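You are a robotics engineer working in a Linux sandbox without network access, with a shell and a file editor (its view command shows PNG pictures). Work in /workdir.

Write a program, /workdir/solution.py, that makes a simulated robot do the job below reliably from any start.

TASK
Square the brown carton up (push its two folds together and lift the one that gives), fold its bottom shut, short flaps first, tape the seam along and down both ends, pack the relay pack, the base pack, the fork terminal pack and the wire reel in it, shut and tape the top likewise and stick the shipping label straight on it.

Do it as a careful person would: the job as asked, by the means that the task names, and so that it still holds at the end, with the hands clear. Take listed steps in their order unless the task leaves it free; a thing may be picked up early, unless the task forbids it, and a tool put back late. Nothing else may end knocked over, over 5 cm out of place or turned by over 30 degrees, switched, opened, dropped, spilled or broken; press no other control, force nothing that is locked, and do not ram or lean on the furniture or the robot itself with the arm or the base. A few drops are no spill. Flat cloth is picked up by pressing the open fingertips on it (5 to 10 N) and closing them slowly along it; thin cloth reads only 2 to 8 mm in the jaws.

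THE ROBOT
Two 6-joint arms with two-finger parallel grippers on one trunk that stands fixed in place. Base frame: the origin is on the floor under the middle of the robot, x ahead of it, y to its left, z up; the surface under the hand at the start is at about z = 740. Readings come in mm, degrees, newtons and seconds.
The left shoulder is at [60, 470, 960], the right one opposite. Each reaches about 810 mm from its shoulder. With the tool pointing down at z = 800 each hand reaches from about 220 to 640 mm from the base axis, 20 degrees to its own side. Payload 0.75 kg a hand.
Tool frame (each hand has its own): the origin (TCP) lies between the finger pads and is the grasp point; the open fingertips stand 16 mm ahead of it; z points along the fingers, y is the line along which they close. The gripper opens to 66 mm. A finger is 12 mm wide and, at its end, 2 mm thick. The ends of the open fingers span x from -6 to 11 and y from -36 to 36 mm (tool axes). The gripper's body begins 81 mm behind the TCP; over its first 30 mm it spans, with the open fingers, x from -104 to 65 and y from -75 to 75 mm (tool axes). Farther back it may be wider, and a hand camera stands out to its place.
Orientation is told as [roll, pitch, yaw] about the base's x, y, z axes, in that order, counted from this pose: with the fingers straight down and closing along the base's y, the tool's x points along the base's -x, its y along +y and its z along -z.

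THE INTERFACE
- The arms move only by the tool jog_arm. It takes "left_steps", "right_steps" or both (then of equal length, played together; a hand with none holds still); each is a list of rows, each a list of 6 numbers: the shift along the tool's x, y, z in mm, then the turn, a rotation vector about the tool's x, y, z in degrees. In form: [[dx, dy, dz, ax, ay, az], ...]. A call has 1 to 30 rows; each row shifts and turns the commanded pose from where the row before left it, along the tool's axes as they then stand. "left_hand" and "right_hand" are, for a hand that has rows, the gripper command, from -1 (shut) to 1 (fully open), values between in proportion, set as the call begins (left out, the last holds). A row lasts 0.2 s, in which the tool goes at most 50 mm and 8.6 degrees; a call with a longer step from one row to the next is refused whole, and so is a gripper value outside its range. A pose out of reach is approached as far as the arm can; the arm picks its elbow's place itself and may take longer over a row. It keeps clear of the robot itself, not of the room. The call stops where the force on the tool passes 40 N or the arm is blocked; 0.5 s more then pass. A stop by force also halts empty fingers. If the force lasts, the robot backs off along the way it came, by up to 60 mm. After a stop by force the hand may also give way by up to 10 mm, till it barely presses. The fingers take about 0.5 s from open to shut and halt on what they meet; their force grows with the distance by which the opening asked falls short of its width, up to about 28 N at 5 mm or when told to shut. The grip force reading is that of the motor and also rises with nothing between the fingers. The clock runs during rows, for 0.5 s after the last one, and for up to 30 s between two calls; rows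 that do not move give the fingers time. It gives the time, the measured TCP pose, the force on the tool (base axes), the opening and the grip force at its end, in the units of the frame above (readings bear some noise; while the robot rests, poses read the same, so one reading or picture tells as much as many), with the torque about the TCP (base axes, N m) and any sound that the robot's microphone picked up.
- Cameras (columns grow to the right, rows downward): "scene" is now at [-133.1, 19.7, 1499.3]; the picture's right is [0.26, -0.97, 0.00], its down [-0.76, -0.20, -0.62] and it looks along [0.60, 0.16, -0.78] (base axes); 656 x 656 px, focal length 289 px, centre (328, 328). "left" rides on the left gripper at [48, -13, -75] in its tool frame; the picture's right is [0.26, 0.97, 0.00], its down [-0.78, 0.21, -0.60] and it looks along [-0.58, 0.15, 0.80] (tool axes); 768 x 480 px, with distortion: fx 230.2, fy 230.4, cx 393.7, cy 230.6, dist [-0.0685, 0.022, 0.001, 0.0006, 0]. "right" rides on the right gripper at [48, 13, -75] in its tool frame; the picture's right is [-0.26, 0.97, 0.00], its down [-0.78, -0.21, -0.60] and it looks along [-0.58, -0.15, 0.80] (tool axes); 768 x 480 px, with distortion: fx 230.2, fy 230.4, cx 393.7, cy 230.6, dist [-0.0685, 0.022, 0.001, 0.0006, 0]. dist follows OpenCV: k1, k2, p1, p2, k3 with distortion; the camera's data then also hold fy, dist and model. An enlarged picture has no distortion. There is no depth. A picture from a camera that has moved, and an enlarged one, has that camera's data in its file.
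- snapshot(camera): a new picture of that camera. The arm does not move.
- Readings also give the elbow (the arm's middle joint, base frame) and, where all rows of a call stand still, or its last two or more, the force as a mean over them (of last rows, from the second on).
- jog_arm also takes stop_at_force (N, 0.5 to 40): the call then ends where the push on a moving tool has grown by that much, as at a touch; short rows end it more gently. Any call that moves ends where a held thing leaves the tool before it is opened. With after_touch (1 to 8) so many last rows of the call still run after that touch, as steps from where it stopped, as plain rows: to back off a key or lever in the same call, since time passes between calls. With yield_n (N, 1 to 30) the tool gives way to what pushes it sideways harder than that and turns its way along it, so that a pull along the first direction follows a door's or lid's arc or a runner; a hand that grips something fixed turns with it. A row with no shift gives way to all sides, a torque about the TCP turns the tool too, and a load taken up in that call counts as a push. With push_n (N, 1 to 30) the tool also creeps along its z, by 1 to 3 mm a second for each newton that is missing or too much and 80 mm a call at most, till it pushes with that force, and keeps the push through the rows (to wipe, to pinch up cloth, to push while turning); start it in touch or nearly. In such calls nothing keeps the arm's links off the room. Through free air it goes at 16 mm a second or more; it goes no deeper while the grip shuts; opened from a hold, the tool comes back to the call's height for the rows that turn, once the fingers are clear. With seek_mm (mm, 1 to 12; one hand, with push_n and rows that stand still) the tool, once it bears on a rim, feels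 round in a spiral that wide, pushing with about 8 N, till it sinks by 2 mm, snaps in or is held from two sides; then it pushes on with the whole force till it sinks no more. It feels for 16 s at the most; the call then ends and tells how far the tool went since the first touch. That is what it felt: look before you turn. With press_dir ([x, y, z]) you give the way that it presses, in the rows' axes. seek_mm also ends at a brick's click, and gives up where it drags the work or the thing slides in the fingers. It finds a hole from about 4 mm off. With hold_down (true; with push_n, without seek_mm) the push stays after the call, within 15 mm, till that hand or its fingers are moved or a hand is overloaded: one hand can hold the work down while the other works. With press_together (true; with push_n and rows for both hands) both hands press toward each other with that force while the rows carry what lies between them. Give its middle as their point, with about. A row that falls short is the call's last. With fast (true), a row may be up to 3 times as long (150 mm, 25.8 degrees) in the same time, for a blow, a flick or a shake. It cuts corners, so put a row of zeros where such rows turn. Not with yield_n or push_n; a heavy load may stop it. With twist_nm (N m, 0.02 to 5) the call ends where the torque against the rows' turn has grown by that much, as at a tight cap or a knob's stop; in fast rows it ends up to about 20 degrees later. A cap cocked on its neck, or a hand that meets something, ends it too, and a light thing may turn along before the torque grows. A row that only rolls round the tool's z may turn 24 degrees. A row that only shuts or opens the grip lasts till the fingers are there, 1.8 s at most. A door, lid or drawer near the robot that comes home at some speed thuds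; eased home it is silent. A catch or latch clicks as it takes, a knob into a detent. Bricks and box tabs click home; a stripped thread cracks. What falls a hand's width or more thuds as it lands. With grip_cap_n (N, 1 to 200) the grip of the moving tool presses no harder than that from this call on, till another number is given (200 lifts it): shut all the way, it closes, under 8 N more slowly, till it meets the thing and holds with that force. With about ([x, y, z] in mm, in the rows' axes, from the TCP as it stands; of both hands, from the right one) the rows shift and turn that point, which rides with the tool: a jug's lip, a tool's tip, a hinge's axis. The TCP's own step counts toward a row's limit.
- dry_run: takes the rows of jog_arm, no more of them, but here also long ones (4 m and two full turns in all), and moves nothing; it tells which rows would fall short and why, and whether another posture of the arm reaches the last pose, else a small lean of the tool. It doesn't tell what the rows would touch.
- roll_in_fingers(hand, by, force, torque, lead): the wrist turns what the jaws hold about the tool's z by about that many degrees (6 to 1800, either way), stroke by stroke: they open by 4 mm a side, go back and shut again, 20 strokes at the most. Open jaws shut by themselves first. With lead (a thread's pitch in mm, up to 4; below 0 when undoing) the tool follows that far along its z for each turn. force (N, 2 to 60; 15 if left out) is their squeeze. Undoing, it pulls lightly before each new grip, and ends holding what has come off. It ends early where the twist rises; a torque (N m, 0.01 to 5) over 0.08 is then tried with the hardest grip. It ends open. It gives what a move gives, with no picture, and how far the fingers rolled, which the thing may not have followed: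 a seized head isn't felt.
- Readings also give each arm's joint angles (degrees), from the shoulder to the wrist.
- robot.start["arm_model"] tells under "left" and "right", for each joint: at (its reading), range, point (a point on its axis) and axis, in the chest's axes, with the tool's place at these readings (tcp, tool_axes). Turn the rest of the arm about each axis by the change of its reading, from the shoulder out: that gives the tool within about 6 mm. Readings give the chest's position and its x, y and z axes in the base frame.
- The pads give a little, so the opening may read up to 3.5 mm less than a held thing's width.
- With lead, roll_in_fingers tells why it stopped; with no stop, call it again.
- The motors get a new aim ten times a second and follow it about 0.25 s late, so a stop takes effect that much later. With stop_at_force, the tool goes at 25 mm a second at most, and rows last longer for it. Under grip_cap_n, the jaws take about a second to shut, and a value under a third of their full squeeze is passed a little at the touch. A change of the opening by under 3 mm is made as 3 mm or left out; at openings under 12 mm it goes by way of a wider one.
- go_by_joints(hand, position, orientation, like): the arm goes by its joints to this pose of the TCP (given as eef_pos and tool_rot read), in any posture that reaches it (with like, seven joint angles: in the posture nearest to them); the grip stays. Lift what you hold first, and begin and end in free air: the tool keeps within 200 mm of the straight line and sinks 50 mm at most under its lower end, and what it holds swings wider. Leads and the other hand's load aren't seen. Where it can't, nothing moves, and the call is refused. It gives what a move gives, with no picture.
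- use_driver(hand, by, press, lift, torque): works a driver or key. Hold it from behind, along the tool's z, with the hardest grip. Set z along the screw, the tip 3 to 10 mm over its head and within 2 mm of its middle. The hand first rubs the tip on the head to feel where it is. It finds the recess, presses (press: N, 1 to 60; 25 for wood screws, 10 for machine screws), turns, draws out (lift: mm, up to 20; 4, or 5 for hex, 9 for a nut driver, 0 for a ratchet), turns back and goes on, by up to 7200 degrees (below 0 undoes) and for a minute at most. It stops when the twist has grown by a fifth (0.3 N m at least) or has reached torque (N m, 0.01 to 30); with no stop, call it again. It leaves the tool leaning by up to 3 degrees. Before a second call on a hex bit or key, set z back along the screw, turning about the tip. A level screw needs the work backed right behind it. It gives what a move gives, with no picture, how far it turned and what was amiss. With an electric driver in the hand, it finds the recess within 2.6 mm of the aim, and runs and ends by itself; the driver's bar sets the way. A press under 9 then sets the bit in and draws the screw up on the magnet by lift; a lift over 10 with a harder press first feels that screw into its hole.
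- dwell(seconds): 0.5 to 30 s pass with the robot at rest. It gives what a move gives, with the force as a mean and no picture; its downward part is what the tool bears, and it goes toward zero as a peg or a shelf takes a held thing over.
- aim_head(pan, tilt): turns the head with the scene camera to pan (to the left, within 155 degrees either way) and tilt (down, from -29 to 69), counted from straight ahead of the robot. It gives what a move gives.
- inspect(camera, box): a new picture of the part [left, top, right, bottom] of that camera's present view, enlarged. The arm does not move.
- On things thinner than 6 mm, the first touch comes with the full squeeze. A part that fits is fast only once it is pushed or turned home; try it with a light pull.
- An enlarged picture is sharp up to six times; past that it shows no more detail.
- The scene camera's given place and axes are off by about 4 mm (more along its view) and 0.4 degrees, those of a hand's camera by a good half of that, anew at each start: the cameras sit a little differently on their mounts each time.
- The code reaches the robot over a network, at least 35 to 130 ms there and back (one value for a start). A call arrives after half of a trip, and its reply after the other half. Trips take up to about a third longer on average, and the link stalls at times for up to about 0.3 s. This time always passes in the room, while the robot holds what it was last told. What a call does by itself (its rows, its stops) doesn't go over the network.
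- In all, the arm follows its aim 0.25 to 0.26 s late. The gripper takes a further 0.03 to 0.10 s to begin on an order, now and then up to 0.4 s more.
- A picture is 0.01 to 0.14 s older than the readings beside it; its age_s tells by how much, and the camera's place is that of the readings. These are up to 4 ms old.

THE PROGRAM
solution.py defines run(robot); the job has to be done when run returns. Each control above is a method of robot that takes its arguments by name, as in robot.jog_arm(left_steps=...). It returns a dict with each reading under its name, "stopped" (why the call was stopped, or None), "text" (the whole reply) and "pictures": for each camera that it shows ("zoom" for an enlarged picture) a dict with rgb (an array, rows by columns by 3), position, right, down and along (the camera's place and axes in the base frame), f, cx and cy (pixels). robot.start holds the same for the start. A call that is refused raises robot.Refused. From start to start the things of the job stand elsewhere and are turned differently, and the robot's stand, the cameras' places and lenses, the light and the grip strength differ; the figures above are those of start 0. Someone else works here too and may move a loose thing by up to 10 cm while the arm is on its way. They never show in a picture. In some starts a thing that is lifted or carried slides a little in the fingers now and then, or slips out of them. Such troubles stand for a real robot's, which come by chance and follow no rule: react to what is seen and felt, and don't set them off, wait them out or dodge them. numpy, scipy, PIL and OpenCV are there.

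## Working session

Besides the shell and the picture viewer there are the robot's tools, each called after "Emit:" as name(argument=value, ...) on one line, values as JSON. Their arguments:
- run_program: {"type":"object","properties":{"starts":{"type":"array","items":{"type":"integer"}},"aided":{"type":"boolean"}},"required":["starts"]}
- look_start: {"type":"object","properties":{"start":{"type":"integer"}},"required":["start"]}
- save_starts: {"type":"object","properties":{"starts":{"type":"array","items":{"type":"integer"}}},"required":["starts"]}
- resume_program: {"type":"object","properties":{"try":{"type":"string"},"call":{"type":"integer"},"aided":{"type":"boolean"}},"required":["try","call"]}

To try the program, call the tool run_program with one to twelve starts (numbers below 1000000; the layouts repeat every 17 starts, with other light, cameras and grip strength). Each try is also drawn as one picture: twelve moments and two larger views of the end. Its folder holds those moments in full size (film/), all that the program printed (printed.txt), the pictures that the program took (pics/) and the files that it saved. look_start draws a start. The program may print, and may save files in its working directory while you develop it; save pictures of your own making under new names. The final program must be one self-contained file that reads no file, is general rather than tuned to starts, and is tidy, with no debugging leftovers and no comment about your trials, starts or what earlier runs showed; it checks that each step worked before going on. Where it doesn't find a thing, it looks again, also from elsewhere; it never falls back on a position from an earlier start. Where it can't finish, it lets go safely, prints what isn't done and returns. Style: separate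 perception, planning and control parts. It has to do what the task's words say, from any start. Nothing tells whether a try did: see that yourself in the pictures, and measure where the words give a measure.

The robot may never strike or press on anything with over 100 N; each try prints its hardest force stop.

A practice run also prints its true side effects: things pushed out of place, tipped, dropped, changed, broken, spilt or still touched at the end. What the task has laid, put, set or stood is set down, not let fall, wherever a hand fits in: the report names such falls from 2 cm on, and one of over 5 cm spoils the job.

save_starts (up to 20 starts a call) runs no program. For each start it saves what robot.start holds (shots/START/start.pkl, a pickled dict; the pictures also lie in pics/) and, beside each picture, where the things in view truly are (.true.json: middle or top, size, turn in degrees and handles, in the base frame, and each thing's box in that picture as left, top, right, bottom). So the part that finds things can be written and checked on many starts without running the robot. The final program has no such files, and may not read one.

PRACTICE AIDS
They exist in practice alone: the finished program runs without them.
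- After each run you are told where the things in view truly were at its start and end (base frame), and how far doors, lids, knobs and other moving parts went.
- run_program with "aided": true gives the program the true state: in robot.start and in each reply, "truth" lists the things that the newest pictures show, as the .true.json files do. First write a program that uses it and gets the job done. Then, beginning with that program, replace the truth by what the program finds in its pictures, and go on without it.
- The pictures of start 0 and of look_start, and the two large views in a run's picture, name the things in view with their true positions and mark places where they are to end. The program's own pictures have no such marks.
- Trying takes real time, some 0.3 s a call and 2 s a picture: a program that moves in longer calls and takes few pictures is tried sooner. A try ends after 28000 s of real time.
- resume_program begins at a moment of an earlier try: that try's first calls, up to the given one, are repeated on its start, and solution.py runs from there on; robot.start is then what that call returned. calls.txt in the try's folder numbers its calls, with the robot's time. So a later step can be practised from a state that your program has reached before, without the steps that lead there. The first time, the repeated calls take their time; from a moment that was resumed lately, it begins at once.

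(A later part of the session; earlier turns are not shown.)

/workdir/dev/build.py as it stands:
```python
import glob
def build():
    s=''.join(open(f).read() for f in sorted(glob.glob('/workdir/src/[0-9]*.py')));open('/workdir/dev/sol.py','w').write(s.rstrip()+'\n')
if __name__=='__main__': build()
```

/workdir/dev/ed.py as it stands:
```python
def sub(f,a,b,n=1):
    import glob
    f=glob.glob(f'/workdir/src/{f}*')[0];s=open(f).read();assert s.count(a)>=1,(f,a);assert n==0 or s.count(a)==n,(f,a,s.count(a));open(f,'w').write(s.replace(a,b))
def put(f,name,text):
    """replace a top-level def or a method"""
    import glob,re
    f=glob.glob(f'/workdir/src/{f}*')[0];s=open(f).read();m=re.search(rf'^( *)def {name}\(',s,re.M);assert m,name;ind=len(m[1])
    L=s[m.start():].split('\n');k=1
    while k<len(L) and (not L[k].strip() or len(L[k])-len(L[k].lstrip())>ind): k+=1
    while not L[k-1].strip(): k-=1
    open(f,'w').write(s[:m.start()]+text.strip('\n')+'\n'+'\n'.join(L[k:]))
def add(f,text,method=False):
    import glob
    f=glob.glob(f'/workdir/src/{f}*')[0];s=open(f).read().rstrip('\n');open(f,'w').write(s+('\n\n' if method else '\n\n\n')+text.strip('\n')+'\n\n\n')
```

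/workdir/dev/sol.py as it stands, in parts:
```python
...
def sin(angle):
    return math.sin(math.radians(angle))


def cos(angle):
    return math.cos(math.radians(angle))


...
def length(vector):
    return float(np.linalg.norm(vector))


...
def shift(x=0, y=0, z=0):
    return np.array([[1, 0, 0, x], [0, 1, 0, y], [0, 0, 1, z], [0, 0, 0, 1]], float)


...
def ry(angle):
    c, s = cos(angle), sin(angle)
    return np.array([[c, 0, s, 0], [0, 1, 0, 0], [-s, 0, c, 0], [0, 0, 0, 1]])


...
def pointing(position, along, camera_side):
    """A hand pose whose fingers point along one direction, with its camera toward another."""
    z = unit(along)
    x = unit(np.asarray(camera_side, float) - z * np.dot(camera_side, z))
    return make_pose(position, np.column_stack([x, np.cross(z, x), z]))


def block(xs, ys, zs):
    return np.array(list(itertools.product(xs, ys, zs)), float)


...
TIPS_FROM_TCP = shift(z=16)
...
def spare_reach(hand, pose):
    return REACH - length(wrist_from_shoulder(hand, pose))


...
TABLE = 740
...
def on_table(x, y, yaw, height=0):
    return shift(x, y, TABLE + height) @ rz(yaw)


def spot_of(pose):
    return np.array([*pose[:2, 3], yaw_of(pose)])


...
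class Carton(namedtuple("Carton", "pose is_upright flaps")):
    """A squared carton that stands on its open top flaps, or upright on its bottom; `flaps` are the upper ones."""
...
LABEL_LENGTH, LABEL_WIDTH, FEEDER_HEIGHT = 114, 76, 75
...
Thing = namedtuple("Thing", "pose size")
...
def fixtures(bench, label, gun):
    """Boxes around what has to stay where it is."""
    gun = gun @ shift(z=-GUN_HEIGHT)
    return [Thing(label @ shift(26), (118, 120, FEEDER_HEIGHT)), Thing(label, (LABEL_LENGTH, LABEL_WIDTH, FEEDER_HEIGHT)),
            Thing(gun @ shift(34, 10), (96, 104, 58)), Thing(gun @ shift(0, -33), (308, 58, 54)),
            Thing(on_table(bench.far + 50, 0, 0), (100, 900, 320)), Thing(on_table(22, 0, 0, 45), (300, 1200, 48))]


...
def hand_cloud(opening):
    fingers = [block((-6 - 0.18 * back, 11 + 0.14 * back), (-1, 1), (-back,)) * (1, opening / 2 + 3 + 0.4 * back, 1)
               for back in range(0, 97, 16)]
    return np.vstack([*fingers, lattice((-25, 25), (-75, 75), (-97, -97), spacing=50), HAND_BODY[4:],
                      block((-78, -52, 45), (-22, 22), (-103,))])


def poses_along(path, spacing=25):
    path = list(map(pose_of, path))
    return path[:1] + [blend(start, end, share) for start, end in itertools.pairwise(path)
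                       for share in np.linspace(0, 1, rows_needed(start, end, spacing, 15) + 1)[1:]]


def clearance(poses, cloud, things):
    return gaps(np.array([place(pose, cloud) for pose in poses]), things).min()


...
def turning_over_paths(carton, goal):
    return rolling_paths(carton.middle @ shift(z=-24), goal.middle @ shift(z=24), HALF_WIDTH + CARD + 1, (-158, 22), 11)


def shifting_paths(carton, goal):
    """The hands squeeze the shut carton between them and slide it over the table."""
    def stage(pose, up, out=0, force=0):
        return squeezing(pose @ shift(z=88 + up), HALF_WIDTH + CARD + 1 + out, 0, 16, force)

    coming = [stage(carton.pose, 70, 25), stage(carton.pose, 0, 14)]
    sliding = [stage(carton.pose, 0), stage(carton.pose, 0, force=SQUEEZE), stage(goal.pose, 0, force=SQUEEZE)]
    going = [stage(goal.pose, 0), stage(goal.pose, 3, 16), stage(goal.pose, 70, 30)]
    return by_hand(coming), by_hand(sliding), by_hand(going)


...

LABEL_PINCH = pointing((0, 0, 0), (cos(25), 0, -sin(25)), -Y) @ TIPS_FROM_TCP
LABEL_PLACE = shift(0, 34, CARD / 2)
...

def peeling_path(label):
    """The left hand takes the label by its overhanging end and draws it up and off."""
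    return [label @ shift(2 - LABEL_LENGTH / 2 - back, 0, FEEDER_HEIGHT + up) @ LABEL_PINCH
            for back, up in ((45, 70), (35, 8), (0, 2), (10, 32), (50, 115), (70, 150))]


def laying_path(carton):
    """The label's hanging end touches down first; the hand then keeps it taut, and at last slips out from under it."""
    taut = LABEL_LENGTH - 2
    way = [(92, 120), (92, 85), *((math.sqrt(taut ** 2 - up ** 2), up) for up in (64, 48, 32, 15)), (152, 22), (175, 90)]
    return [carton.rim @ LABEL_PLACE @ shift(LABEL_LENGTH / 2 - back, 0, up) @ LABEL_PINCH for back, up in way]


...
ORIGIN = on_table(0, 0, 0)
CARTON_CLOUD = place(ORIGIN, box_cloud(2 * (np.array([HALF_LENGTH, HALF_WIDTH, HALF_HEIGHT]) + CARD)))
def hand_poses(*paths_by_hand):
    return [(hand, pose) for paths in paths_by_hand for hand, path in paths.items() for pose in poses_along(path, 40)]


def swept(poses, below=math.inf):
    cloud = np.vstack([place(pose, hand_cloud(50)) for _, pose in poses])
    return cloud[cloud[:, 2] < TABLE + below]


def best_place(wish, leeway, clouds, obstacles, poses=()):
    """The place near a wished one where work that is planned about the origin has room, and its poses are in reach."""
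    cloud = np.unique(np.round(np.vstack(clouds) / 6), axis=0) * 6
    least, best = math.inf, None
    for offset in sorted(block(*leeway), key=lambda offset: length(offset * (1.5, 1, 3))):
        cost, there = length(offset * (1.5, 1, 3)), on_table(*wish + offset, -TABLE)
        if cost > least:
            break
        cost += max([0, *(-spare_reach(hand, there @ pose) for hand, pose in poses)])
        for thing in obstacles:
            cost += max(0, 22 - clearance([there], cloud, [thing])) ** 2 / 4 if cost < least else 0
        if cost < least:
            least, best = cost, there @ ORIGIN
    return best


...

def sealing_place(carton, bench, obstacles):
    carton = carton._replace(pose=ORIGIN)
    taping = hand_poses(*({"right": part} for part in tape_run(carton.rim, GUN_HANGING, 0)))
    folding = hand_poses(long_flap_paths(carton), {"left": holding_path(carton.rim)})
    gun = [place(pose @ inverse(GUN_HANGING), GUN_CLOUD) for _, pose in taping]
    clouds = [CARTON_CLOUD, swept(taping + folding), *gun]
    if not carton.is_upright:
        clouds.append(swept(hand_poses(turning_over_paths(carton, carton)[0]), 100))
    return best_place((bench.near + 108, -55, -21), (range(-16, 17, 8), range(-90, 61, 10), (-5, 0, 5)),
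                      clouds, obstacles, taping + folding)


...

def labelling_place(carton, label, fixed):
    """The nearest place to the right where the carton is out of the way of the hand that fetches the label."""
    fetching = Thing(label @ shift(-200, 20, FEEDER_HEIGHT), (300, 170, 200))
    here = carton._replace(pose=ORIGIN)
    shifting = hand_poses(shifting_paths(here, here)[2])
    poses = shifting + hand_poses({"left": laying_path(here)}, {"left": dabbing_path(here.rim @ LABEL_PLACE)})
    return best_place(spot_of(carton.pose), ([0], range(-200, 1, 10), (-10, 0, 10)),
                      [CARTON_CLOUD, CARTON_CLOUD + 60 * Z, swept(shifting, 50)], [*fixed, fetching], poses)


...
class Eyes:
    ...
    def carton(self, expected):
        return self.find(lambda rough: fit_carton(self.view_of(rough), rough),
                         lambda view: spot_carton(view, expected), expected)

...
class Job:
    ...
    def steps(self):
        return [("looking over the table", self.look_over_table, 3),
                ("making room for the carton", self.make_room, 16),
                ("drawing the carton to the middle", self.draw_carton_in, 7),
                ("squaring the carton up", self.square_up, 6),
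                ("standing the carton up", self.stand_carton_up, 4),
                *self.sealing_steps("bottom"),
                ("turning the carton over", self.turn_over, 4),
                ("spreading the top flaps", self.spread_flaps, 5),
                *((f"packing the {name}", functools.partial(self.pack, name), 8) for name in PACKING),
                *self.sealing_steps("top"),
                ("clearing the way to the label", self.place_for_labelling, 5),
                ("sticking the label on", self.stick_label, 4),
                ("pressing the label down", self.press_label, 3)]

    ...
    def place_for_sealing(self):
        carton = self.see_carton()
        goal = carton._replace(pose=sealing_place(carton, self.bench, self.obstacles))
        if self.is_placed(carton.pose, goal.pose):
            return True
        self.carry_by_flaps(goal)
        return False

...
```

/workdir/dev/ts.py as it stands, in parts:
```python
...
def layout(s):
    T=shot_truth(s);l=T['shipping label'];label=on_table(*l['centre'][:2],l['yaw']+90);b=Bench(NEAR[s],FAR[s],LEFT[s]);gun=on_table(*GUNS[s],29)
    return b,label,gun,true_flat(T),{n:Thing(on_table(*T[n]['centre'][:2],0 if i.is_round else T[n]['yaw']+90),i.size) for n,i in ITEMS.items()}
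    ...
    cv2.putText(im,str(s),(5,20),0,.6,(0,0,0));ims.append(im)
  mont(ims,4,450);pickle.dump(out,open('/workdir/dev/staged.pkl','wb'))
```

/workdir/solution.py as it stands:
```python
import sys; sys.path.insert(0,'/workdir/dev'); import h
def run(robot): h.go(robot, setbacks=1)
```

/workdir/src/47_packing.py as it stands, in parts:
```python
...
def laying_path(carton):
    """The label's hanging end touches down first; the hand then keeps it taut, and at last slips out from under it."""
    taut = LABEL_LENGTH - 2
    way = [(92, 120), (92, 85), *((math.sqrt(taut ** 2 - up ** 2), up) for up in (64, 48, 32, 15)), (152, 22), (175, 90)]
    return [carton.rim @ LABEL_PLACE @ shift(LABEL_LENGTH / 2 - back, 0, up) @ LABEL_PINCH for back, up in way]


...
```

```bash
cd /workdir/dev; cat > /tmp/e.py <<'EOF'
import sys;sys.path.insert(0,'/workdir/dev')
from ed import *
sub('47','LABEL_PINCH = pointing((0, 0, 0), (cos(25), 0, -sin(25)), -Y) @ TIPS_FROM_TCP',
 'LABEL_PINCH = pointing((2, 8, 0), (cos(25), 0, -sin(25)), -Y) @ ry(52) @ TIPS_FROM_TCP')
put('48','best_place','''
def best_place(wish, leeway, clouds, obstacles, poses=(), reserved=()):
    """The place near a wished one where work that is planned about the origin has room and is in reach.

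    The work may pass through `reserved` space, but the carton is not to be left standing in it.
    """
    cloud = np.unique(np.round(np.vstack(clouds) / 6), axis=0) * 6
    pairs = [(cloud, thing) for thing in obstacles] + [(CARTON_CLOUD, thing) for thing in reserved]
    least, best = math.inf, None
    for offset in sorted(block(*leeway), key=lambda offset: length(offset * (1.5, 1, 3))):
        cost, there = length(offset * (1.5, 1, 3)), on_table(*wish + offset, -TABLE)
        if cost > least:
            break
        cost += max([0, *(-spare_reach(hand, there @ pose) for hand, pose in poses)])
        for points, thing in pairs:
            cost += max(0, 22 - clearance([there], points, [thing])) ** 2 / 4 if cost < least else 0
        if cost < least:
            least, best = cost, there @ ORIGIN
    return best
''')
sub('48','def sealing_place(carton, bench, obstacles):\n','''def room_for_hand(pose):
    """Boxes around the half open fingers and the gripper's body."""
    return [Thing(pose @ shift(x, 0, z), size) for x, z, size in (
        (2, -48, (32, 84, 48)), (0, -127, (50, 150, 79)), (-20, -151, (170, 44, 54)), (0, -250, (70, 70, 100)))]


def sealing_place(carton, bench, obstacles, label):
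''')
sub('48','''    if not carton.is_upright:
        clouds.append(swept(hand_poses(turning_over_paths(carton, carton)[0]), 100))
    return best_place((bench.near + 108, -55, -21), (range(-16, 17, 8), range(-90, 61, 10), (-5, 0, 5)),
                      clouds, obstacles, taping + folding)''','''    reserved = []
    if carton.is_upright:
        reserved = [box for pose in peeling_path(label)[1:3] for box in room_for_hand(pose)]
    else:
        clouds.append(swept(hand_poses(turning_over_paths(carton, carton)[0]), 100))
    return best_place((bench.near + 108, -55, -21), (range(-16, 17, 8), range(-90, 61, 10), (-5, 0, 5)),
                      clouds, obstacles, taping + folding, reserved)''')
put('48','labelling_place','#X');sub('48','#X\n','')
put('44','shifting_paths','#X');sub('44','#X\n\n\n','')
put('60','place_for_labelling','#X');sub('60','#X\n\n','')
sub('60','''                ("clearing the way to the label", self.place_for_labelling, 5),\n''','')
sub('60','sealing_place(carton, self.bench, self.obstacles)','sealing_place(carton, self.bench, self.obstacles, self.label)')
put('47','peeling_path','''
def peeling_path(label):
    """The left hand takes the label by its overhanging end and draws it up and off."""
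    way = ((30, 30, 70), (22, 30, 6), (0, 0, 2), (10, 0, 32), (50, 0, 115), (70, 0, 150))
    return [label @ shift(2 - LABEL_LENGTH / 2 - back, aside, FEEDER_HEIGHT + up) @ LABEL_PINCH for back, aside, up in way]
''')
EOF
python3 /tmp/e.py; cd /workdir; python3 dev/build.py; cd dev; cat > /tmp/t.py <<'EOF'
import sys;sys.path.insert(0,'/workdir/dev')
from ts import *
for s in range(17):
    b,label,gun,flat,items=layout(s)
    fx=fixtures(b,label,gun)
    c=Carton(ORIGIN,True,(0,-38,0,-38));P=sealing_place(c,b,fx,label)
    box=[Thing(P,(226,156,106))]
    pp=peeling_path(label);lay=laying_path(c._replace(pose=P))
    print(s,np.round(spot_of(P)),np.round(spot_of(label)),round(clearance(poses_along(pp[:3]),hand_cloud(40),box)),round(clearance(poses_along(pp[2:]+lay[:2]),hand_cloud(0),box)),round(clearance(poses_along(lay[2:]),hand_cloud(0),box)),round(clearance(poses_along(pp),hand_cloud(0),fx[:1])),round(clearance(poses_along(pp+lay),hand_cloud(40),fx[:1]+fx[4:])),round(min(map(lowest_point,pp))-TABLE))
EOF
OMP_NUM_THREADS=1 python3 /tmp/t.py; OMP_NUM_THREADS=1 python3 fake.py
```

```text
0 [334. -55. -21.] [569. 158. -10.] 182 49 -2 6 12 22
1 [332. -55. -26.] [531. 107. -13.] 130 49 -2 6 17 22
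2 [366. -65. -21.] [580.  10.   0.] 37 36 -2 6 17 22
3 [360. -55. -21.] [600. 140.  20.] 114 49 -2 6 17 22
4 [372. -55. -21.] [587.  10.  -1.] 30 29 -2 6 17 22
5 [336. -55. -21.] [545.  12. -21.] 48 48 -2 6 14 22
6 [372. -55. -21.] [596.  54.   6.] 63 49 -2 6 17 22
7 [336. -55. -21.] [563.  89.   8.] 91 49 -2 6 14 22
8 [370. -95. -26.] [606. -61.  -2.] 23 23 -2 6 17 22
9 [334. -55. -21.] [556. 141.   2.] 150 49 -2 6 12 22
10 [374. -55. -21.] [575. 216.  -6.] 220 49 -2 6 17 22
11 [332. -55. -21.] [509. 136.  15.] 100 49 -2 6 10 22
12 [332. -55. -26.] [527.  74.   1.] 82 49 -2 6 17 22
13 [370. -55. -21.] [580.  60.   0.] 72 49 -2 6 17 22
14 [332. -75. -26.] [573. -49.  -5.] 26 26 -2 6 17 22
15 [336. -55. -21.] [530.  60.   0.] 66 49 -2 6 14 22
16 [334. -75. -26.] [514.  19.   1.] 44 43 -2 6 17 22
0 
1 
2 
3 
4 1.make_room:1840r clr=-5
5 
6 
7 
8 
9 
10 
11 
12 
13 
14 
15 
16 
```

```bash
cd /workdir; sed -i 's/for up in (64, 48, 32, 15)/for up in (64, 48, 32, 18)/' src/47_packing.py; python3 dev/build.py; sed -i 's/setbacks=1/setbacks=2/' solution.py; cat solution.py
```

```text
import sys; sys.path.insert(0,'/workdir/dev'); import h
def run(robot): h.go(robot, setbacks=2)
```

Emit:
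run_program(starts=[0,2,8,10], aided=true)

```text
start 0: the program ran to its end; ended at 423 s after 237 calls; force stops 0; side effects: none; picture: runs/088_start0/film.png
truly, at the start (base frame, mm): brown carton middle [361.0, -85.0, 742.0], turned -67.0 degrees; relay pack middle [320.0, 122.0, 759.0], turned -98.0 degrees; brown carton inside top [320.0, -102.0, 818.0], turned -67.0 degrees; base pack middle [352.0, 351.0, 757.0], turned 74.0 degrees; fork terminal pack middle [435.0, 147.0, 755.0], turned -51.0 degrees; wire reel middle [389.0, 238.0, 758.0], turned 102.0 degrees; shipping label middle [569.0, 158.0, 815.0], turned -100.0 degrees; brown carton left bottom flap middle [269.0, -85.0, 748.0], turned to 0.0 degrees (shut 90.0, open 0.0); brown carton left wall middle [348.0, -52.0, 748.0], turned to 2.0 degrees (shut 90.0, open 0.0); brown carton front bottom flap middle [279.0, -119.0, 742.0], turned to 0.0 degrees (shut 90.0, open 0.0); brown carton back bottom flap middle [336.0, -257.0, 751.0], turned to 0.0 degrees (shut 90.0, open 0.0); brown carton back wall middle [419.0, -223.0, 751.0], turned to 178.0 degrees (shut 90.0, open 0.0); brown carton left top flap middle [426.0, -20.0, 748.0], turned to 0.0 degrees (shut 90.0, open 0.0); brown carton front top flap middle [443.0, -51.0, 742.0], turned to 0.0 degrees (shut 90.0, open 0.0); brown carton back top flap middle [501.0, -189.0, 751.0], turned to 0.0 degrees (shut 90.0, open 0.0); label feeder middle [595.0, 153.0, 777.0], turned -100.0 degrees
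truly, at the end (base frame, mm): brown carton middle [318.0, 16.0, 742.0], turned -83.0 degrees; relay pack middle [391.0, 428.0, 759.0], turned -90.0 degrees; brown carton inside top [273.0, 10.0, 819.0], turned -83.0 degrees; base pack middle [352.0, 351.0, 757.0], turned 74.0 degrees; fork terminal pack middle [259.0, 415.0, 755.0], turned -90.0 degrees; wire reel middle [263.0, 322.0, 758.0], turned 102.0 degrees; shipping label middle [569.0, 158.0, 815.0], turned -100.0 degrees; brown carton left wall middle [313.0, 51.0, 748.0], turned to 2.0 degrees (shut 90.0, open 0.0); brown carton left top flap middle [397.0, 62.0, 748.0], turned to 0.2 degrees (shut 90.0, open 0.0); brown carton left bottom flap middle [229.0, 40.0, 748.0], turned to 0.2 degrees (shut 90.0, open 0.0); brown carton front top flap middle [406.0, 27.0, 742.0], turned to -0.0 degrees (shut 90.0, open 0.0); brown carton front bottom flap middle [230.0, 5.0, 742.0], turned to -0.1 degrees (shut 90.0, open 0.0); brown carton right wall middle [341.0, -168.0, 744.0], turned to 2.0 degrees (shut 90.0, open 0.0); brown carton back wall middle [337.0, -133.0, 751.0], turned to 178.0 degrees (shut 90.0, open 0.0); brown carton right bottom flap middle [257.0, -178.0, 744.0], turned to -0.2 degrees (shut 90.0, open 0.0); brown carton right top flap middle [426.0, -156.0, 744.0], turned to -0.1 degrees (shut 90.0, open 0.0)
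truly, parts that move: brown carton left bottom flap turns from 90 (shut) to 0 (open) degrees: 0 at the start, 0 to 0.2 on the way, 0.2 at the end; brown carton left wall turns from 90 (shut) to 0 (open) degrees: 2 at the start, 2 to 2 on the way, 2 at the end; brown carton front bottom flap turns from 90 (shut) to 0 (open) degrees: 0 at the start, -0.1 to 0 on the way, -0.1 at the end; brown carton back bottom flap turns from 90 (shut) to 0 (open) degrees: 0 at the start, 0 to 0.6 on the way, 0.6 at the end; brown carton back wall turns from 90 (shut) to 0 (open) degrees: 178 at the start, 178 to 178 on the way, 178 at the end; brown carton left top flap turns from 90 (shut) to 0 (open) degrees: 0 at the start, 0 to 0.2 on the way, 0.2 at the end; brown carton front top flap turns from 90 (shut) to 0 (open) degrees: 0 at the start, 0 to 0 on the way, -0 at the end; brown carton back top flap turns from 90 (shut) to 0 (open) degrees: 0 at the start, 0 to 0.5 on the way, 0.5 at the end
setback 78 the label is not seen as expected look_over_table:1790 fed_label:1702 find:1691
setback 216 the fold did not come up square_up:1883
setback 237 the fold did not come up square_up:1883
GAVE UP squaring the carton up 
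0:0,78, 1:155,167,181,193, 2:199,204, 3:205,224, end 237 388s

start 2: the program ran to its end; ended at 255 s after 170 calls; force stops 0; side effects: none; picture: runs/088_start2/film.png
truly, at the start (base frame, mm): brown carton middle [450.0, -225.0, 742.0], turned -90.0 degrees; relay pack middle [348.0, -65.0, 759.0], turned -176.0 degrees; brown carton inside top [405.0, -225.0, 818.0], turned -90.0 degrees; base pack middle [324.0, 39.0, 757.0], turned 8.0 degrees; fork terminal pack middle [480.0, 166.0, 755.0], turned 121.0 degrees; wire reel middle [430.0, 78.0, 758.0], turned 77.0 degrees; shipping label middle [580.0, 10.0, 815.0], turned -90.0 degrees; brown carton left bottom flap middle [365.0, -190.0, 748.0], turned to 0.0 degrees (shut 90.0, open 0.0); brown carton front bottom flap middle [361.0, -225.0, 742.0], turned to 0.0 degrees (shut 90.0, open 0.0); brown carton left wall middle [450.0, -190.0, 748.0], turned to 2.0 degrees (shut 90.0, open 0.0); label feeder middle [606.0, 10.0, 777.0], turned -90.0 degrees; brown carton back bottom flap middle [361.0, -375.0, 751.0], turned to 0.0 degrees (shut 90.0, open 0.0); brown carton left top flap middle [535.0, -190.0, 748.0], turned to 0.0 degrees (shut 90.0, open 0.0); brown carton back wall middle [450.0, -375.0, 751.0], turned to 178.0 degrees (shut 90.0, open 0.0); brown carton front top flap middle [539.0, -225.0, 742.0], turned to 0.0 degrees (shut 90.0, open 0.0); brown carton back top flap middle [539.0, -375.0, 751.0], turned to 0.0 degrees (shut 90.0, open 0.0)
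truly, at the end (base frame, mm): relay pack middle [555.0, 289.0, 759.0], turned -90.0 degrees; brown carton inside top [405.0, -225.0, 818.0], turned -90.0 degrees; base pack middle [462.0, 285.0, 757.0], turned 90.0 degrees; fork terminal pack middle [307.0, 287.0, 755.0], turned 90.0 degrees; wire reel middle [380.0, 281.0, 758.0], turned 77.0 degrees; shipping label middle [580.0, 10.0, 815.0], turned -90.0 degrees; brown carton back bottom flap middle [361.0, -375.0, 751.0], turned to 0.0 degrees (shut 90.0, open 0.0); red tape gun middle [479.0, -616.0, 769.0], turned 10.0 degrees; brown carton back wall middle [450.0, -375.0, 751.0], turned to 178.0 degrees (shut 90.0, open 0.0); brown carton back top flap middle [539.0, -375.0, 751.0], turned to 0.0 degrees (shut 90.0, open 0.0)
truly, parts that move: brown carton left bottom flap turns from 90 (shut) to 0 (open) degrees: 0 at the start, 0 to 0 on the way, 0 at the end; brown carton front bottom flap turns from 90 (shut) to 0 (open) degrees: 0 at the start, 0 to 0 on the way, 0 at the end; brown carton left wall turns from 90 (shut) to 0 (open) degrees: 2 at the start, 2 to 2 on the way, 2 at the end; brown carton back bottom flap turns from 90 (shut) to 0 (open) degrees: 0 at the start, 0 to 0 on the way, 0 at the end; brown carton left top flap turns from 90 (shut) to 0 (open) degrees: 0 at the start, 0 to 0 on the way, 0 at the end; brown carton back wall turns from 90 (shut) to 0 (open) degrees: 178 at the start, 178 to 178 on the way, 178 at the end; brown carton front top flap turns from 90 (shut) to 0 (open) degrees: 0 at the start, 0 to 0 on the way, 0 at the end; brown carton back top flap turns from 90 (shut) to 0 (open) degrees: 0 at the start, 0 to 0 on the way, 0 at the end
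setback 152 the blue pack is not seen as expected make_room:1848 find_item:1812 item:1699
setback 161 the blue pack is not seen as expected make_room:1848 find_item:1812 item:1699
setback 170 the blue pack is not seen as expected make_room:1848 find_item:1812 item:1699
GAVE UP making room for the carton 
0:0, 1:79,90,105,117,141,152,161, end 170 265s

start 8: the program ran to its end; ended at 444 s after 219 calls; force stops 0; side effects: spares carton left is still touched; picture: runs/088_start8/film.png
truly, at the start (base frame, mm): brown carton middle [481.0, -288.0, 742.0], turned -61.0 degrees; relay pack middle [367.0, -64.0, 759.0], turned -46.0 degrees; brown carton inside top [442.0, -309.0, 818.0], turned -61.0 degrees; base pack middle [334.0, 59.0, 757.0], turned 152.0 degrees; fork terminal pack middle [491.0, -82.0, 755.0], turned -110.0 degrees; wire reel middle [426.0, 81.0, 758.0], turned -173.0 degrees; shipping label middle [606.0, -61.0, 815.0], turned -92.0 degrees; brown carton left bottom flap middle [390.0, -298.0, 748.0], turned to 0.0 degrees (shut 90.0, open 0.0); brown carton front bottom flap middle [403.0, -331.0, 742.0], turned to 0.0 degrees (shut 90.0, open 0.0); brown carton left wall middle [464.0, -257.0, 748.0], turned to 2.0 degrees (shut 90.0, open 0.0); brown carton back bottom flap middle [475.0, -462.0, 751.0], turned to 0.0 degrees (shut 90.0, open 0.0); brown carton left top flap middle [539.0, -216.0, 748.0], turned to 0.0 degrees (shut 90.0, open 0.0); brown carton back wall middle [553.0, -419.0, 751.0], turned to 178.0 degrees (shut 90.0, open 0.0); brown carton front top flap middle [559.0, -245.0, 742.0], turned to 0.0 degrees (shut 90.0, open 0.0); brown carton back top flap middle [631.0, -377.0, 751.0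], turned to -0.0 degrees (shut 90.0, open 0.0); label feeder middle [632.0, -62.0, 777.0], turned -92.0 degrees
truly, at the end (base frame, mm): brown carton middle [361.0, -28.0, 742.0], turned -82.0 degrees; relay pack middle [499.0, 237.0, 759.0], turned -90.0 degrees; brown carton inside top [317.0, -34.0, 818.0], turned -82.0 degrees; base pack middle [398.0, 231.0, 757.0], turned 90.0 degrees; fork terminal pack middle [594.0, 234.0, 755.0], turned 90.0 degrees; wire reel middle [314.0, 232.0, 758.0], turned -173.0 degrees; shipping label middle [606.0, -61.0, 815.0], turned -92.0 degrees; brown carton left wall middle [356.0, 7.0, 748.0], turned to 2.0 degrees (shut 90.0, open 0.0); brown carton left top flap middle [440.0, 19.0, 748.0], turned to 0.0 degrees (shut 90.0, open 0.0); brown carton left bottom flap middle [272.0, -5.0, 748.0], turned to 0.0 degrees (shut 90.0, open 0.0); brown carton front top flap middle [449.0, -15.0, 742.0], turned to 0.0 degrees (shut 90.0, open 0.0); brown carton front bottom flap middle [273.0, -41.0, 742.0], turned to 0.0 degrees (shut 90.0, open 0.0); brown carton right wall middle [388.0, -211.0, 744.0], turned to 2.0 degrees (shut 90.0, open 0.0); brown carton right bottom flap middle [304.0, -223.0, 744.0], turned to -0.0 degrees (shut 90.0, open 0.0); brown carton back wall middle [383.0, -176.0, 751.0], turned to 178.0 degrees (shut 90.0, open 0.0); brown carton right top flap middle [472.0, -198.0, 744.0], turned to -0.0 degrees (shut 90.0, open 0.0)
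truly, parts that move: brown carton left bottom flap turns from 90 (shut) to 0 (open) degrees: 0 at the start, 0 to 0 on the way, 0 at the end; brown carton front bottom flap turns from 90 (shut) to 0 (open) degrees: 0 at the start, 0 to 0 on the way, 0 at the end; brown carton left wall turns from 90 (shut) to 0 (open) degrees: 2 at the start, 2 to 2 on the way, 2 at the end; brown carton back bottom flap turns from 90 (shut) to 0 (open) degrees: 0 at the start, 0 to 0 on the way, 0 at the end; brown carton left top flap turns from 90 (shut) to 0 (open) degrees: 0 at the start, 0 to 0 on the way, 0 at the end; brown carton back wall turns from 90 (shut) to 0 (open) degrees: 178 at the start, 178 to 178 on the way, 178 at the end; brown carton front top flap turns from 90 (shut) to 0 (open) degrees: 0 at the start, 0 to 0 on the way, 0 at the end; brown carton back top flap turns from 90 (shut) to 0 (open) degrees: -0 at the start, -0 to -0 on the way, 0 at the end
setback 179 the fold did not come up square_up:1883
setback 199 the fold did not come up square_up:1883
setback 219 the fold did not come up square_up:1883
GAVE UP squaring the carton up 
0:0, 1:79,92,104,118,135,149, 2:155,161,166, 3:167,187,207, end 219 396s

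start 10: the program ran to its end; ended at 1199 s after 516 calls; force stops 0; side effects: none; picture: runs/088_start10/film.png
truly, at the start (base frame, mm): brown carton middle [475.0, -16.0, 742.0], turned -96.0 degrees; relay pack middle [403.0, 147.0, 759.0], turned -83.0 degrees; brown carton inside top [430.0, -11.0, 818.0], turned -96.0 degrees; base pack middle [348.0, 294.0, 757.0], turned -166.0 degrees; fork terminal pack middle [436.0, 254.0, 755.0], turned -13.0 degrees; wire reel middle [490.0, 353.0, 758.0], turned 61.0 degrees; shipping label middle [575.0, 216.0, 815.0], turned -96.0 degrees; brown carton front bottom flap middle [386.0, -6.0, 742.0], turned to 0.0 degrees (shut 90.0, open 0.0); brown carton left bottom flap middle [394.0, 28.0, 748.0], turned to 0.0 degrees (shut 90.0, open 0.0); brown carton back bottom flap middle [371.0, -156.0, 751.0], turned to 0.0 degrees (shut 90.0, open 0.0); brown carton left wall middle [479.0, 19.0, 748.0], turned to 2.0 degrees (shut 90.0, open 0.0); brown carton back wall middle [459.0, -165.0, 751.0], turned to 178.0 degrees (shut 90.0, open 0.0); label feeder middle [601.0, 214.0, 777.0], turned -96.0 degrees; brown carton left top flap middle [563.0, 10.0, 748.0], turned to 0.0 degrees (shut 90.0, open 0.0); brown carton front top flap middle [563.0, -25.0, 742.0], turned to 0.0 degrees (shut 90.0, open 0.0); brown carton back top flap middle [547.0, -174.0, 751.0], turned to 0.0 degrees (shut 90.0, open 0.0)
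truly, at the end (base frame, mm): brown carton middle [345.0, -129.0, 792.0], turned 160.0 degrees; relay pack middle [345.0, -54.0, 765.0], turned 161.0 degrees; base pack middle [410.0, -79.0, 765.0], turned 161.0 degrees; fork terminal pack middle [383.0, -29.0, 797.0], turned 160.0 degrees; wire reel middle [356.0, -91.0, 800.0], turned -47.0 degrees; shipping label middle [387.0, -23.0, 845.0], turned -110.0 degrees; red tape gun middle [496.0, -417.0, 769.0], turned 3.0 degrees
truly, parts that move: brown carton front bottom flap turns from 90 (shut) to 0 (open) degrees: 0 at the start, -1.5 to 90.3 on the way, 90 at the end; brown carton left bottom flap turns from 90 (shut) to 0 (open) degrees: 0 at the start, 0 to 148.6 on the way, 89.7 at the end; brown carton back bottom flap turns from 90 (shut) to 0 (open) degrees: 0 at the start, -1.5 to 90 on the way, 90 at the end; brown carton left wall turns from 90 (shut) to 0 (open) degrees: 2 at the start, 2 to 134.8 on the way, 90.8 at the end; brown carton back wall turns from 90 (shut) to 0 (open) degrees: 178 at the start, 45.2 to 178 on the way, 89.2 at the end; brown carton left top flap turns from 90 (shut) to 0 (open) degrees: 0 at the start, -0.1 to 139 on the way, 90 at the end; brown carton front top flap turns from 90 (shut) to 0 (open) degrees: 0 at the start, -73.8 to 90.3 on the way, 90.3 at the end; brown carton back top flap turns from 90 (shut) to 0 (open) degrees: 0 at the start, -72.8 to 90.3 on the way, 90.3 at the end
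setback 330 something slipped from the fingers pack:2098 move:1565 follow:1538
DONE
0:0, 1:81,94,105,119, 2:125,130,135, 3:136,161, 4:162, 5:175,195, 6:196,210, 7:211,223, 8:224,267, 9:270, 10:282,302, 11:303,317, 12:319,334,350, 13:359,374, 14:376,392, 15:394,410, 16:411,425, 17:426,438, 18:439,483, 19:486, 20:505, end 516 1213s
```

View /workdir/runs/088_start10/film.png

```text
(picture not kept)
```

```bash
cd /workdir; cat dev/l.sh; sed -n '/checkpoint 394/,$p' runs/088_start10/log.txt | cut -c1-190 | grep -v insp
```

```text
#!/bin/bash
# l.sh [run] [from-call] [to-call]
d=$(ls -d /workdir/runs/${1#-}* | tail -1); awk -v a=${2:-0} -v b=${3:-99999} '{if($1+0>0)n=$1+0} n>=a && n<=b' $d/log.txt | grep -v '^== ' | grep -v ' insp ' | sed -E "s/ (kw|lw|lb|rb|fb|kb)=(89|90|91)//g; s/ [a-z]{2}=-?[12]\b//g" | cut -c1-190
== checkpoint 394 15
== checkpoint 394 15
   fit carton [359.4  -0.3  -0.6  89.    0.5 -41.7   0.  -43.3] 0.78 0.89
396 t881 jog_ carry_by_flaps:1921  l[358 160 223] o64 r[ 337 -509  361] o54 C[362 -74 792] y180 t90 ft=-43 kb=90 kt=-42 kw=91 lb=90 lw=91 rb=90
399 t886 jog_ carry_by_flaps:1923  l[359 140 177] o54 r[ 359 -145  175] o54 C[362 -74 792] y180 t90 fb=90 ft=-43 kb=90 kt=-42 kw=91 lw=91 rb=90
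400 t888 jog_ carry_by_flaps:1924  l[361 106 135] o54 r[ 359 -109  134] o54 C[362 -74 792] y180 t90 fb=90 ft=-43 kb=90 kt=-42 kw=91 lb=90 lw=91
401 t893 jog_ carry_by_flaps:1925  l[360 105 136] o3 r[ 359 -108  136] o3 C[362 -74 792] y180 t90 fb=90 ft=-44 kb=90 kt=-41 kw=91 lw=91 rb=90
402 t899 jog_ carry_by_flaps:1928  l[401  45 135] o3 r[ 326 -154  136] o3 C[ 341 -122  792] y159 t90 fb=90 ft=-43 kb=90 kt=-41 kw=91 lw=91
403 t900 dwel carry_by_flaps:1930  C[ 341 -122  792] y159 t90 fb=90 ft=-43 kb=90 kt=-41 kw=91 lw=91
404 t901 jog_ carry_by_flaps:1931  l[402  45 135] o55 r[ 326 -154  134] o54 C[ 341 -122  792] y159 t90 fb=90 ft=-43 kb=90 kt=-41 kw=91 lw=91
405 t903 jog_ carry_by_flaps:1932  l[417  77 176] o55 r[ 316 -190  174] o54 C[ 341 -122  792] y159 t90 fb=90 ft=-43 kb=90 kt=-41 kw=91 lw=91
406 t905 jog_ carry_by_flaps:1933  l[416  78 226] o55 r[ 315 -190  226] o54 C[ 341 -122  792] y159 t90 fb=90 ft=-43 kb=90 kt=-41 kw=91 lw=91
== checkpoint 410 15
   fit carton [363.9 -54.  -21.1  88.7   0.1 -41.2   0.  -43. ] 0.85 0.91
== checkpoint 411 16
== checkpoint 411 16
   fit carton [363.9 -54.  -21.1  88.7   0.1 -41.1   0.  -43. ] 0.85 0.91
415 t919 jog_ fold_short_flaps:1958  l[207 -10 156] o60 r[520 -97 155] o60 C[ 341 -122  792] y159 t90 ft=-43 kt=-41 kw=91 lb=90 lw=91 rb=90
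416 t924 jog_ fold_short_flaps:1959  l[258 -35  74] o60 r[470 -75  73] o60 C[ 341 -125  792] y160 t90 fb=90 kb=90 kw=91 lb=90 lt=132 lw=91 rb=90 rt=127
417 t929 jog_ fold_short_flaps:1960  l[261 -31  73] o21 r[463 -71  72] o31 C[ 341 -124  792] y160 t90 kb=90 kt=-41 kw=91 lb=90 lt=139 lw=91 rb=90 rt=147 stopped in row 6 (left hand): the hel
418 t930 jog_ fold_short_flaps:1960  l[262 -33  74] o21 r[465 -72  72] o31 C[ 342 -125  792] y160 t90 kb=90 kt=-41 kw=91 lb=90 lt=139 lw=91 rb=90 rt=146
419 t948 dwel fold_short_flaps:1961  C[ 344 -125  793] y160 t90 kb=90 kt=-41 kw=91 lb=90 lt=139 lw=91 rb=90 rt=143
420 t950 jog_ fold_short_flaps:1964  l[263 -33  78] o60 r[469 -72  77] o60 C[ 344 -125  792] y160 t90 kb=90 kt=-41 kw=91 lb=90 lt=126 lw=91 rb=90 rt=122
421 t953 jog_ fold_short_flaps:1965  l[262 -32 217] o60 r[470 -76 219] o60 C[ 344 -125  792] y160 t90 ft=-43 kt=-41 kw=91 lb=90 lt=84 lw=91 rb=90 rt=87
== checkpoint 425 16
   fit carton [365.3 -56.4 -20.2  88.9  81.4 -41.6  86.9 -42.7] 0.86 0.94
== checkpoint 426 17
== checkpoint 426 17
   fit carton [365.3 -56.4 -20.2  88.9  81.4 -41.5  86.9 -42.7] 0.88 0.94
430 t968 jog_ fold_long_flaps:1976  l[412  71 113] o66 r[ 312 -195   99] o66 C[ 344 -125  792] y160 t90 fb=90 ft=-43 kb=90 kt=-41 kw=91 lt=84 lw=91 rt=87
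431 t974 jog_ fold_long_flaps:1977  l[401  46 119] o66 r[ 348 -106   94] o66 C[ 343 -129  793] y160 t90 fb=90 ft=90 kt=-33 kw=91 lt=90 lw=91 rb=90 rt=90
432 t980 jog_ fold_long_flaps:1977  l[373 -35 115] o66 r[ 350 -105   93] o66 C[ 343 -128  792] y160 t90 fb=90 ft=90 kb=90 kt=85 kw=91 lt=90 lw=91 rt=90
433 t999 dwel fold_long_flaps:1978  C[ 343 -128  792] y160 t90 fb=90 ft=90 kb=90 kt=85 kw=91 lt=90 lw=91 rt=90
434 t1001 jog_ fold_long_flaps:1980  l[375 -33 194] o66 r[ 349 -104  200] o66 C[ 343 -128  792] y160 t90 fb=90 ft=53 kb=90 kt=50 kw=91 lt=88 lw=91 rt=88
== checkpoint 438 17
   fit carton [364.9 -59.1 -20.3  88.6  81.1  49.5  86.9  52.8] 0.85 0.92
== checkpoint 439 18
== checkpoint 439 18
   fit carton [364.9 -59.2 -20.3  88.6  80.9  49.5  86.9  52.9] 0.85 0.92
   fit tape gun [ 473.1 -423.3    2.4] 0.77 0.83
443 t1013 jog_ take_gun:2002  r[ 426 -442   65] o55 C[ 343 -128  792] y160 t90 fb=90 ft=53 kb=90 lb=90 lt=88 lw=91 rt=88
   fit tape gun [ 473.6 -422.8    2.6] 0.63 0.81
445 t1016 jog_ take_gun:2007  r[ 427 -441    5] o55 C[ 343 -128  792] y160 t90 fb=90 ft=53 kb=90 lb=90 lt=88 lw=91 rb=90
446 t1020 jog_ take_gun:2008  r[ 427 -441    5] o22 C[ 343 -128  792] y160 t90 fb=90 ft=53 kb=90 lb=90 lt=88 lw=91 rb=90
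447 t1024 jog_ take_gun:2010  r[ 430 -441  113] o22 rol[ 365 -301  -53] q[ 0 42  4] C[ 343 -128  792] y160 t90 fb=90 ft=53 kt=50 lb=90 lt=88 lw=91 rt=88
448 t1025 jog_ take_gun:2011  r[ 429 -441  112] o22 rol[ 364 -301  -54] q[ 0 42  4] C[ 343 -128  792] y160 t90 fb=90 ft=53 kt=50 lb=90 lt=88 lw=91 rt=88
449 t1028 jog_ take_gun:2012  r[ 427 -441  194] o22 rol[ 363 -302   28] q[ 0 58  4] C[ 343 -128  792] y160 t90 fb=90 ft=53 kt=50 lb=90 lt=88 lw=91 rt=88
450 t1034 jog_ show_gun:2022  r[ 332 -225  382] o22 rol[  -8 -186   98] q[ 48  53 116] C[ 343 -128  792] y160 t90 fb=90 ft=53 kt=50 kw=91 lt=88 lw=91 rt=88
   fit tape gun in the hand [ 6.2  0.6 -5.5  3.7  4.7  0.3] 0.62 0.96
453 t1038 jog_ run_tape:2031  l[315 -71 162] o50 C[ 343 -128  792] y160 t90 fb=90 ft=53 kt=50 kw=91 lt=88 rb=90 rt=88
454 t1041 jog_ run_tape:2032  l[317 -56 112] o50 C[ 343 -128  792] y160 t90 fb=90 ft=90 kt=89 kw=91 lt=90 rb=90 rt=90
   fit carton [365.3 -59.2 -20.2  89.   90.   90.   90.   88.6] 0.77 0.92
456 t1043 jog_ run_tape:2038  r[ 328 -229  361] o22 rol[  -9 -185   71] q[ 46  57 113] C[ 343 -128  792] y160 t90 fb=90 ft=90 kt=89 kw=91 lt=90 rb=90 rt=90
457 t1046 jog_ run_tape:2039  r[ 531 -104  337] o22 rol[139   3  47] q[ 42  56 122] C[ 343 -128  792] y160 t90 fb=90 ft=90 kt=89 kw=91 lt=90 rb=90 rt=90
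458 t1049 jog_ roll_on_wall:2056  r[ 531 -104  245] o22 rol[138   3 -44] q[ 51  45 107] C[ 343 -128  792] y160 t90 fb=90 ft=90 kt=89 kw=91 lt=90 rb=90 rt=90
459 t1050 jog_ roll_on_wall:2057  r[ 532 -105  244] o22 rol[141   2 -45] q[ 50  45 107] C[ 343 -128  792] y160 t90 fb=90 ft=90 kt=89 kw=91 lt=90 rb=90 rt=90
460 t1056 jog_ roll_on_wall:2059  l[317 -56 112] o50 r[ 525 -103  324] o22 rol[132   0  34] q[ 42  54 121] C[ 343 -128  792] y160 t90 fb=90 ft=90 kt=89 kw=91 lt=90 rb=90 rt=90 heard: rip, sn
461 t1061 jog_ run_tape:2041  r[340 -35 271] o22 rol[113   1  45] q[ 79 -33  50] C[ 343 -128  792] y160 t90 fb=90 ft=90 kt=89 kw=91 lt=90 rb=90 rt=90
462 t1062 jog_ run_tape:2042  r[340 -34 271] o22 rol[110   1  44] q[ 79 -33  51] C[ 343 -128  792] y160 t90 fb=90 ft=90 kt=89 kw=91 lt=90 rb=90 rt=90
463 t1064 jog_ run_tape:2042  r[340 -34 271] o22 rol[108   1  41] q[ 79 -33  52] C[ 343 -128  792] y160 t90 fb=90 ft=90 kt=89 kw=91 lt=90 rb=90 rt=90
464 t1069 jog_ run_tape:2043  r[286 -18 237] o23 rol[47 -9  3] q[ 83 -43  59] C[ 343 -128  792] y160 t90 fb=90 ft=90 kt=90 kw=91 lt=90 rb=90 rt=90 heard: rip, rip
465 t1073 jog_ run_tape:2044  l[384 -11 112] o50 C[ 343 -128  792] y160 t90 ft=90 kb=90 kt=90 kw=91 lt=90 lw=91 rt=90 heard: rip, rip
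466 t1079 jog_ run_tape:2045  r[140  40 237] o23 rol[-110    0    3] q[ 98 -60  54] C[ 343 -128  792] y160 t90 ft=90 kb=90 kt=90 kw=91 lt=90 lw=91 rt=90 heard: rip, rip, rip, rip
467 t1082 jog_ roll_on_wall:2056  r[ 95  57 189] o22 rol[-133    2  -14] q[ 93 -70  55] C[ 344 -128  792] y160 t90 ft=90 kb=90 kt=90 kw=91 lt=90 lw=91 rt=90
468 t1088 jog_ roll_on_wall:2059  l[380 -13 112] o50 r[ 98  57 251] o22 rol[-135    4   41] q[ 97 -69  47] C[ 345 -129  792] y160 t90 ft=90 kb=90 kt=90 kw=91 lt=90 lw=91 rt=90 heard: rip, ri
469 t1089 jog_ roll_on_wall:2059  l[380 -14 112] o50 r[ 98  56 250] o22 rol[-135    3   40] q[ 97 -69  46] C[ 345 -129  792] y160 t90 ft=90 kb=90 kt=90 kw=91 lt=90 lw=91 rt=90
470 t1091 jog_ run_tape:2049  l[380 -17 184] o50 C[ 345 -129  792] y160 t90 ft=90 kb=90 kt=90 kw=91 lt=90 lw=91 rt=90
473 t1102 jog_ run_tape:2051  r[ 325 -230  358] o22 rol[ -17 -187   70] q[ 46  58 115] C[ 345 -129  792] y160 t90 fb=90 ft=90 kt=90 kw=91 lt=90 lw=91 rt=90 heard: snap
474 t1103 jog_ tape:1992  r[ 329 -230  391] o22 rol[  -8 -186  102] q[ 43  62 119] C[ 345 -129  792] y160 t90 fb=90 ft=90 kt=90 kw=91 lt=90 lw=91 rt=90
475 t1109 jog_ tape:1992  r[ 428 -440  195] o22 rol[ 356 -302    6] q[ 0 58  4] C[ 345 -129  792] y160 t90 fb=90 ft=90 kt=90 lb=90 lt=90 lw=91 rt=90
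476 t1112 jog_ tape:1992  r[ 430 -440  119] o22 rol[ 359 -300  -69] q[ 0 42  4] C[ 345 -129  792] y160 t90 fb=90 ft=90 kt=90 lb=90 lt=90 lw=91 rt=90
477 t1116 jog_ tape:1992  r[ 435 -440   14] o22 rol[ 364 -298 -172] q[-1 23  5] C[ 345 -129  792] y160 t90 fb=90 ft=90 kb=90 kt=90 lb=90 lt=90 lw=91
478 t1117 jog_ tape:1992  r[ 435 -440   14] o22 C[ 345 -129  792] y160 t90 fb=90 ft=90 kb=90 kt=90 lb=90 lt=90 lw=91
479 t1119 jog_ tape:1992  r[ 434 -441   14] o56 C[ 345 -129  792] y160 t90 fb=90 ft=90 kb=90 kt=90 lb=90 lt=90 lw=91
480 t1121 jog_ tape:1992  r[ 420 -441   49] o56 C[ 345 -129  792] y160 t90 fb=90 ft=90 kb=90 kt=90 lb=90 lt=90 lw=91 rt=90
481 t1124 jog_ tape:1993  r[ 420 -441  150] o56 C[ 345 -129  792] y160 t90 fb=90 ft=90 kt=90 lb=90 lt=90 lw=91 rt=90
== checkpoint 483 18
   fit carton [366.7 -59.7 -20.   88.9  90.   89.6  90.   88. ] 0.77 0.82
   fit tape gun [ 489.9 -422.1    2.3] 0.78 0.84
== checkpoint 486 19
== checkpoint 486 19
   fit label [571.6 212.1  -6.2] 0.95 0.96
   fit carton [366.7 -59.7 -20.   88.9  90.1  89.4  90.   87.5] 0.78 0.83
490 t1134 jog_ stick_label:2115  l[508 247  77] o40 C[ 345 -129  792] y160 t90 kb=90 kt=90 kw=91 lb=90 lt=90 lw=91 rb=90 rt=90
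491 t1135 jog_ stick_label:2116  l[508 245  77] o40 C[ 345 -129  792] y160 t90 kb=90 kt=90 kw=91 lb=90 lt=90 lw=91 rb=90 rt=90
492 t1137 jog_ stick_label:2117  l[527 211  72] o40 C[ 345 -129  792] y160 t90 kb=90 kt=90 kw=91 lb=90 lt=90 lw=91 rb=90 rt=90
493 t1142 jog_ stick_label:2118  l[529 211  82] o1 C[ 345 -129  792] y160 t90 kb=90 kt=90 kw=91 lb=90 lt=90 lw=91 rb=90 rt=90
494 t1148 jog_ stick_label:2119  l[459 220 221] o0 C[ 345 -129  792] y160 t90 ft=90 kb=90 kt=90 kw=91 lt=90 lw=91 rt=90
495 t1149 jog_ stick_label:2119  l[458 220 220] o0 C[ 345 -129  792] y160 t90 ft=90 kb=90 kt=90 kw=91 lt=90 lw=91 rt=90
496 t1154 jog_ stick_label:2120  l[351 -25 185] o0 C[ 345 -129  792] y160 t90 ft=90 kb=90 kt=90 kw=91 lt=90 lw=91 rb=90 rt=90
498 t1155 jog_ stick_label:2124  l[354 -24 184] o0 C[ 345 -129  792] y160 t90 ft=90 kb=90 kt=90 kw=91 lt=90 lw=91 rb=90 rt=90
499 t1157 jog_ stick_label:2124  l[354 -24 184] o0 C[ 345 -129  792] y160 t90 ft=90 kb=90 kt=90 kw=91 lt=90 lw=91 rb=90 rt=90
500 t1162 jog_ stick_label:2125  l[340 -17 120] o0 C[ 345 -129  792] y160 t90 fb=90 ft=90 kb=90 kt=90 kw=91 lt=90 rb=90 rt=90
501 t1164 jog_ stick_label:2126  l[340 -18 121] o8 C[ 345 -129  792] y160 t90 fb=90 ft=90 kb=90 kt=90 kw=91 lt=90 rb=90 rt=90
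502 t1169 jog_ stick_label:2127  l[277   4 191] o8 C[ 345 -129  792] y160 t90 fb=90 ft=90 kb=90 kt=90 kw=91 lt=90 rb=90 rt=90
503 t1171 jog_ stick_label:2128  l[277   5 232] o8 C[ 345 -129  792] y160 t90 fb=90 ft=90 kb=90 kt=90 kw=91 lt=90 rb=90 rt=90
== checkpoint 505 20
== checkpoint 505 20
   fit carton [366.5 -59.7 -20.   88.7  90.1  16.1  90.   82.2] 0.70 0.78
   fit stuck label [382.2 -26.4 -20. ] 0.73 1.00
509 t1182 jog_ press_label:2136  l[403 -34 123] o56 C[ 345 -129  792] y160 t90 fb=90 ft=90 kb=90 kt=90 kw=91 lb=90 lt=90 lw=91 rt=90
510 t1189 jog_ press_label:2137  l[379 -24 120] o56 C[ 345 -129  792] y160 t90 ft=90 kb=90 kt=90 kw=91 lb=90 lt=90 lw=91 rt=90
511 t1193 jog_ press_label:2137  l[364 -18 119] o56 C[ 345 -129  792] y160 t90 fb=90 ft=90 kb=90 kt=90 kw=91 lt=90 rb=90 rt=90
512 t1195 jog_ press_label:2138  l[365 -19 185] o56 C[ 345 -129  792] y160 t90 ft=90 kb=90 kt=90 kw=91 lt=90 lw=91 rb=90 rt=90
   fit carton [366.5 -59.9 -20.   88.8  90.1  16.1  90.   82.5] 0.69 0.80
   fit stuck label [382.2 -26.5 -20.1] 0.73 1.00
== checkpoint 516 21
```

```bash
cd /workdir; cat dev/m.py; ls runs/088_start10/v/*.png | tail -12; python3 dev/m.py 088_start10 3 1500 'v/0268.png' 'v/0484.png' 'v/0516.png'
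```

```text
import sys,glob,os
from PIL import Image,ImageDraw
# usage: m.py run cols width pattern...
run=sorted(glob.glob(f'/workdir/runs/{sys.argv[1]}*'))[-1] if sys.argv[1]!='-' else sorted(glob.glob('/workdir/runs/*'))[-1]
cols=int(sys.argv[2]);w=int(sys.argv[3])
fs=[f for p in sys.argv[4:] for f in sorted(glob.glob(f'{run}/{p}.png'))]
ims=[Image.open(f).convert('RGB') for f in fs];ims=[i.resize((w,int(i.height*w/i.width)),Image.LANCZOS) for i in ims]
rows=[ims[i:i+cols] for i in range(0,len(ims),cols)];H=[max(i.height for i in r) for r in rows]
W=Image.new('RGB',(cols*w,sum(H)));d=ImageDraw.Draw(W)
for k,(f,i) in enumerate(zip(fs,ims)):
    xy=((k%cols)*w,sum(H[:k//cols]));W.paste(i,xy);d.text((xy[0]+3,xy[1]+2),os.path.basename(f)[:-4],fill=(255,255,0),stroke_width=1,stroke_fill=(0,0,0))
W.save('/workdir/v/a.png');print(run,W.size)
runs/088_start10/v/0451.png
runs/088_start10/v/0455.png
runs/088_start10/v/0484.png
runs/088_start10/v/0485.png
runs/088_start10/v/0486.png
runs/088_start10/v/0487.png
runs/088_start10/v/0488.png
runs/088_start10/v/0497.png
runs/088_start10/v/0506.png
runs/088_start10/v/0507.png
runs/088_start10/v/0515.png
runs/088_start10/v/0516.pngTraceback (most recent call last):
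    fh = fp.fileno()
         ^^^^^^^^^
AttributeError: '_idat' object has no attribute 'fileno'

During handling of the above exception, another exception occurred:

Traceback (most recent call last):
  File "/workdir/dev/m.py", line 12, in <module>
    W.save('/workdir/v/a.png');print(run,W.size)
    ~~~~~~^^^^^^^^^^^^^^^^^^^^
ValueError: cannot write empty image
```

View /workdir/v/a.png

```text
The path /workdir/v/a.png does not exist. Please provide a valid path.
```

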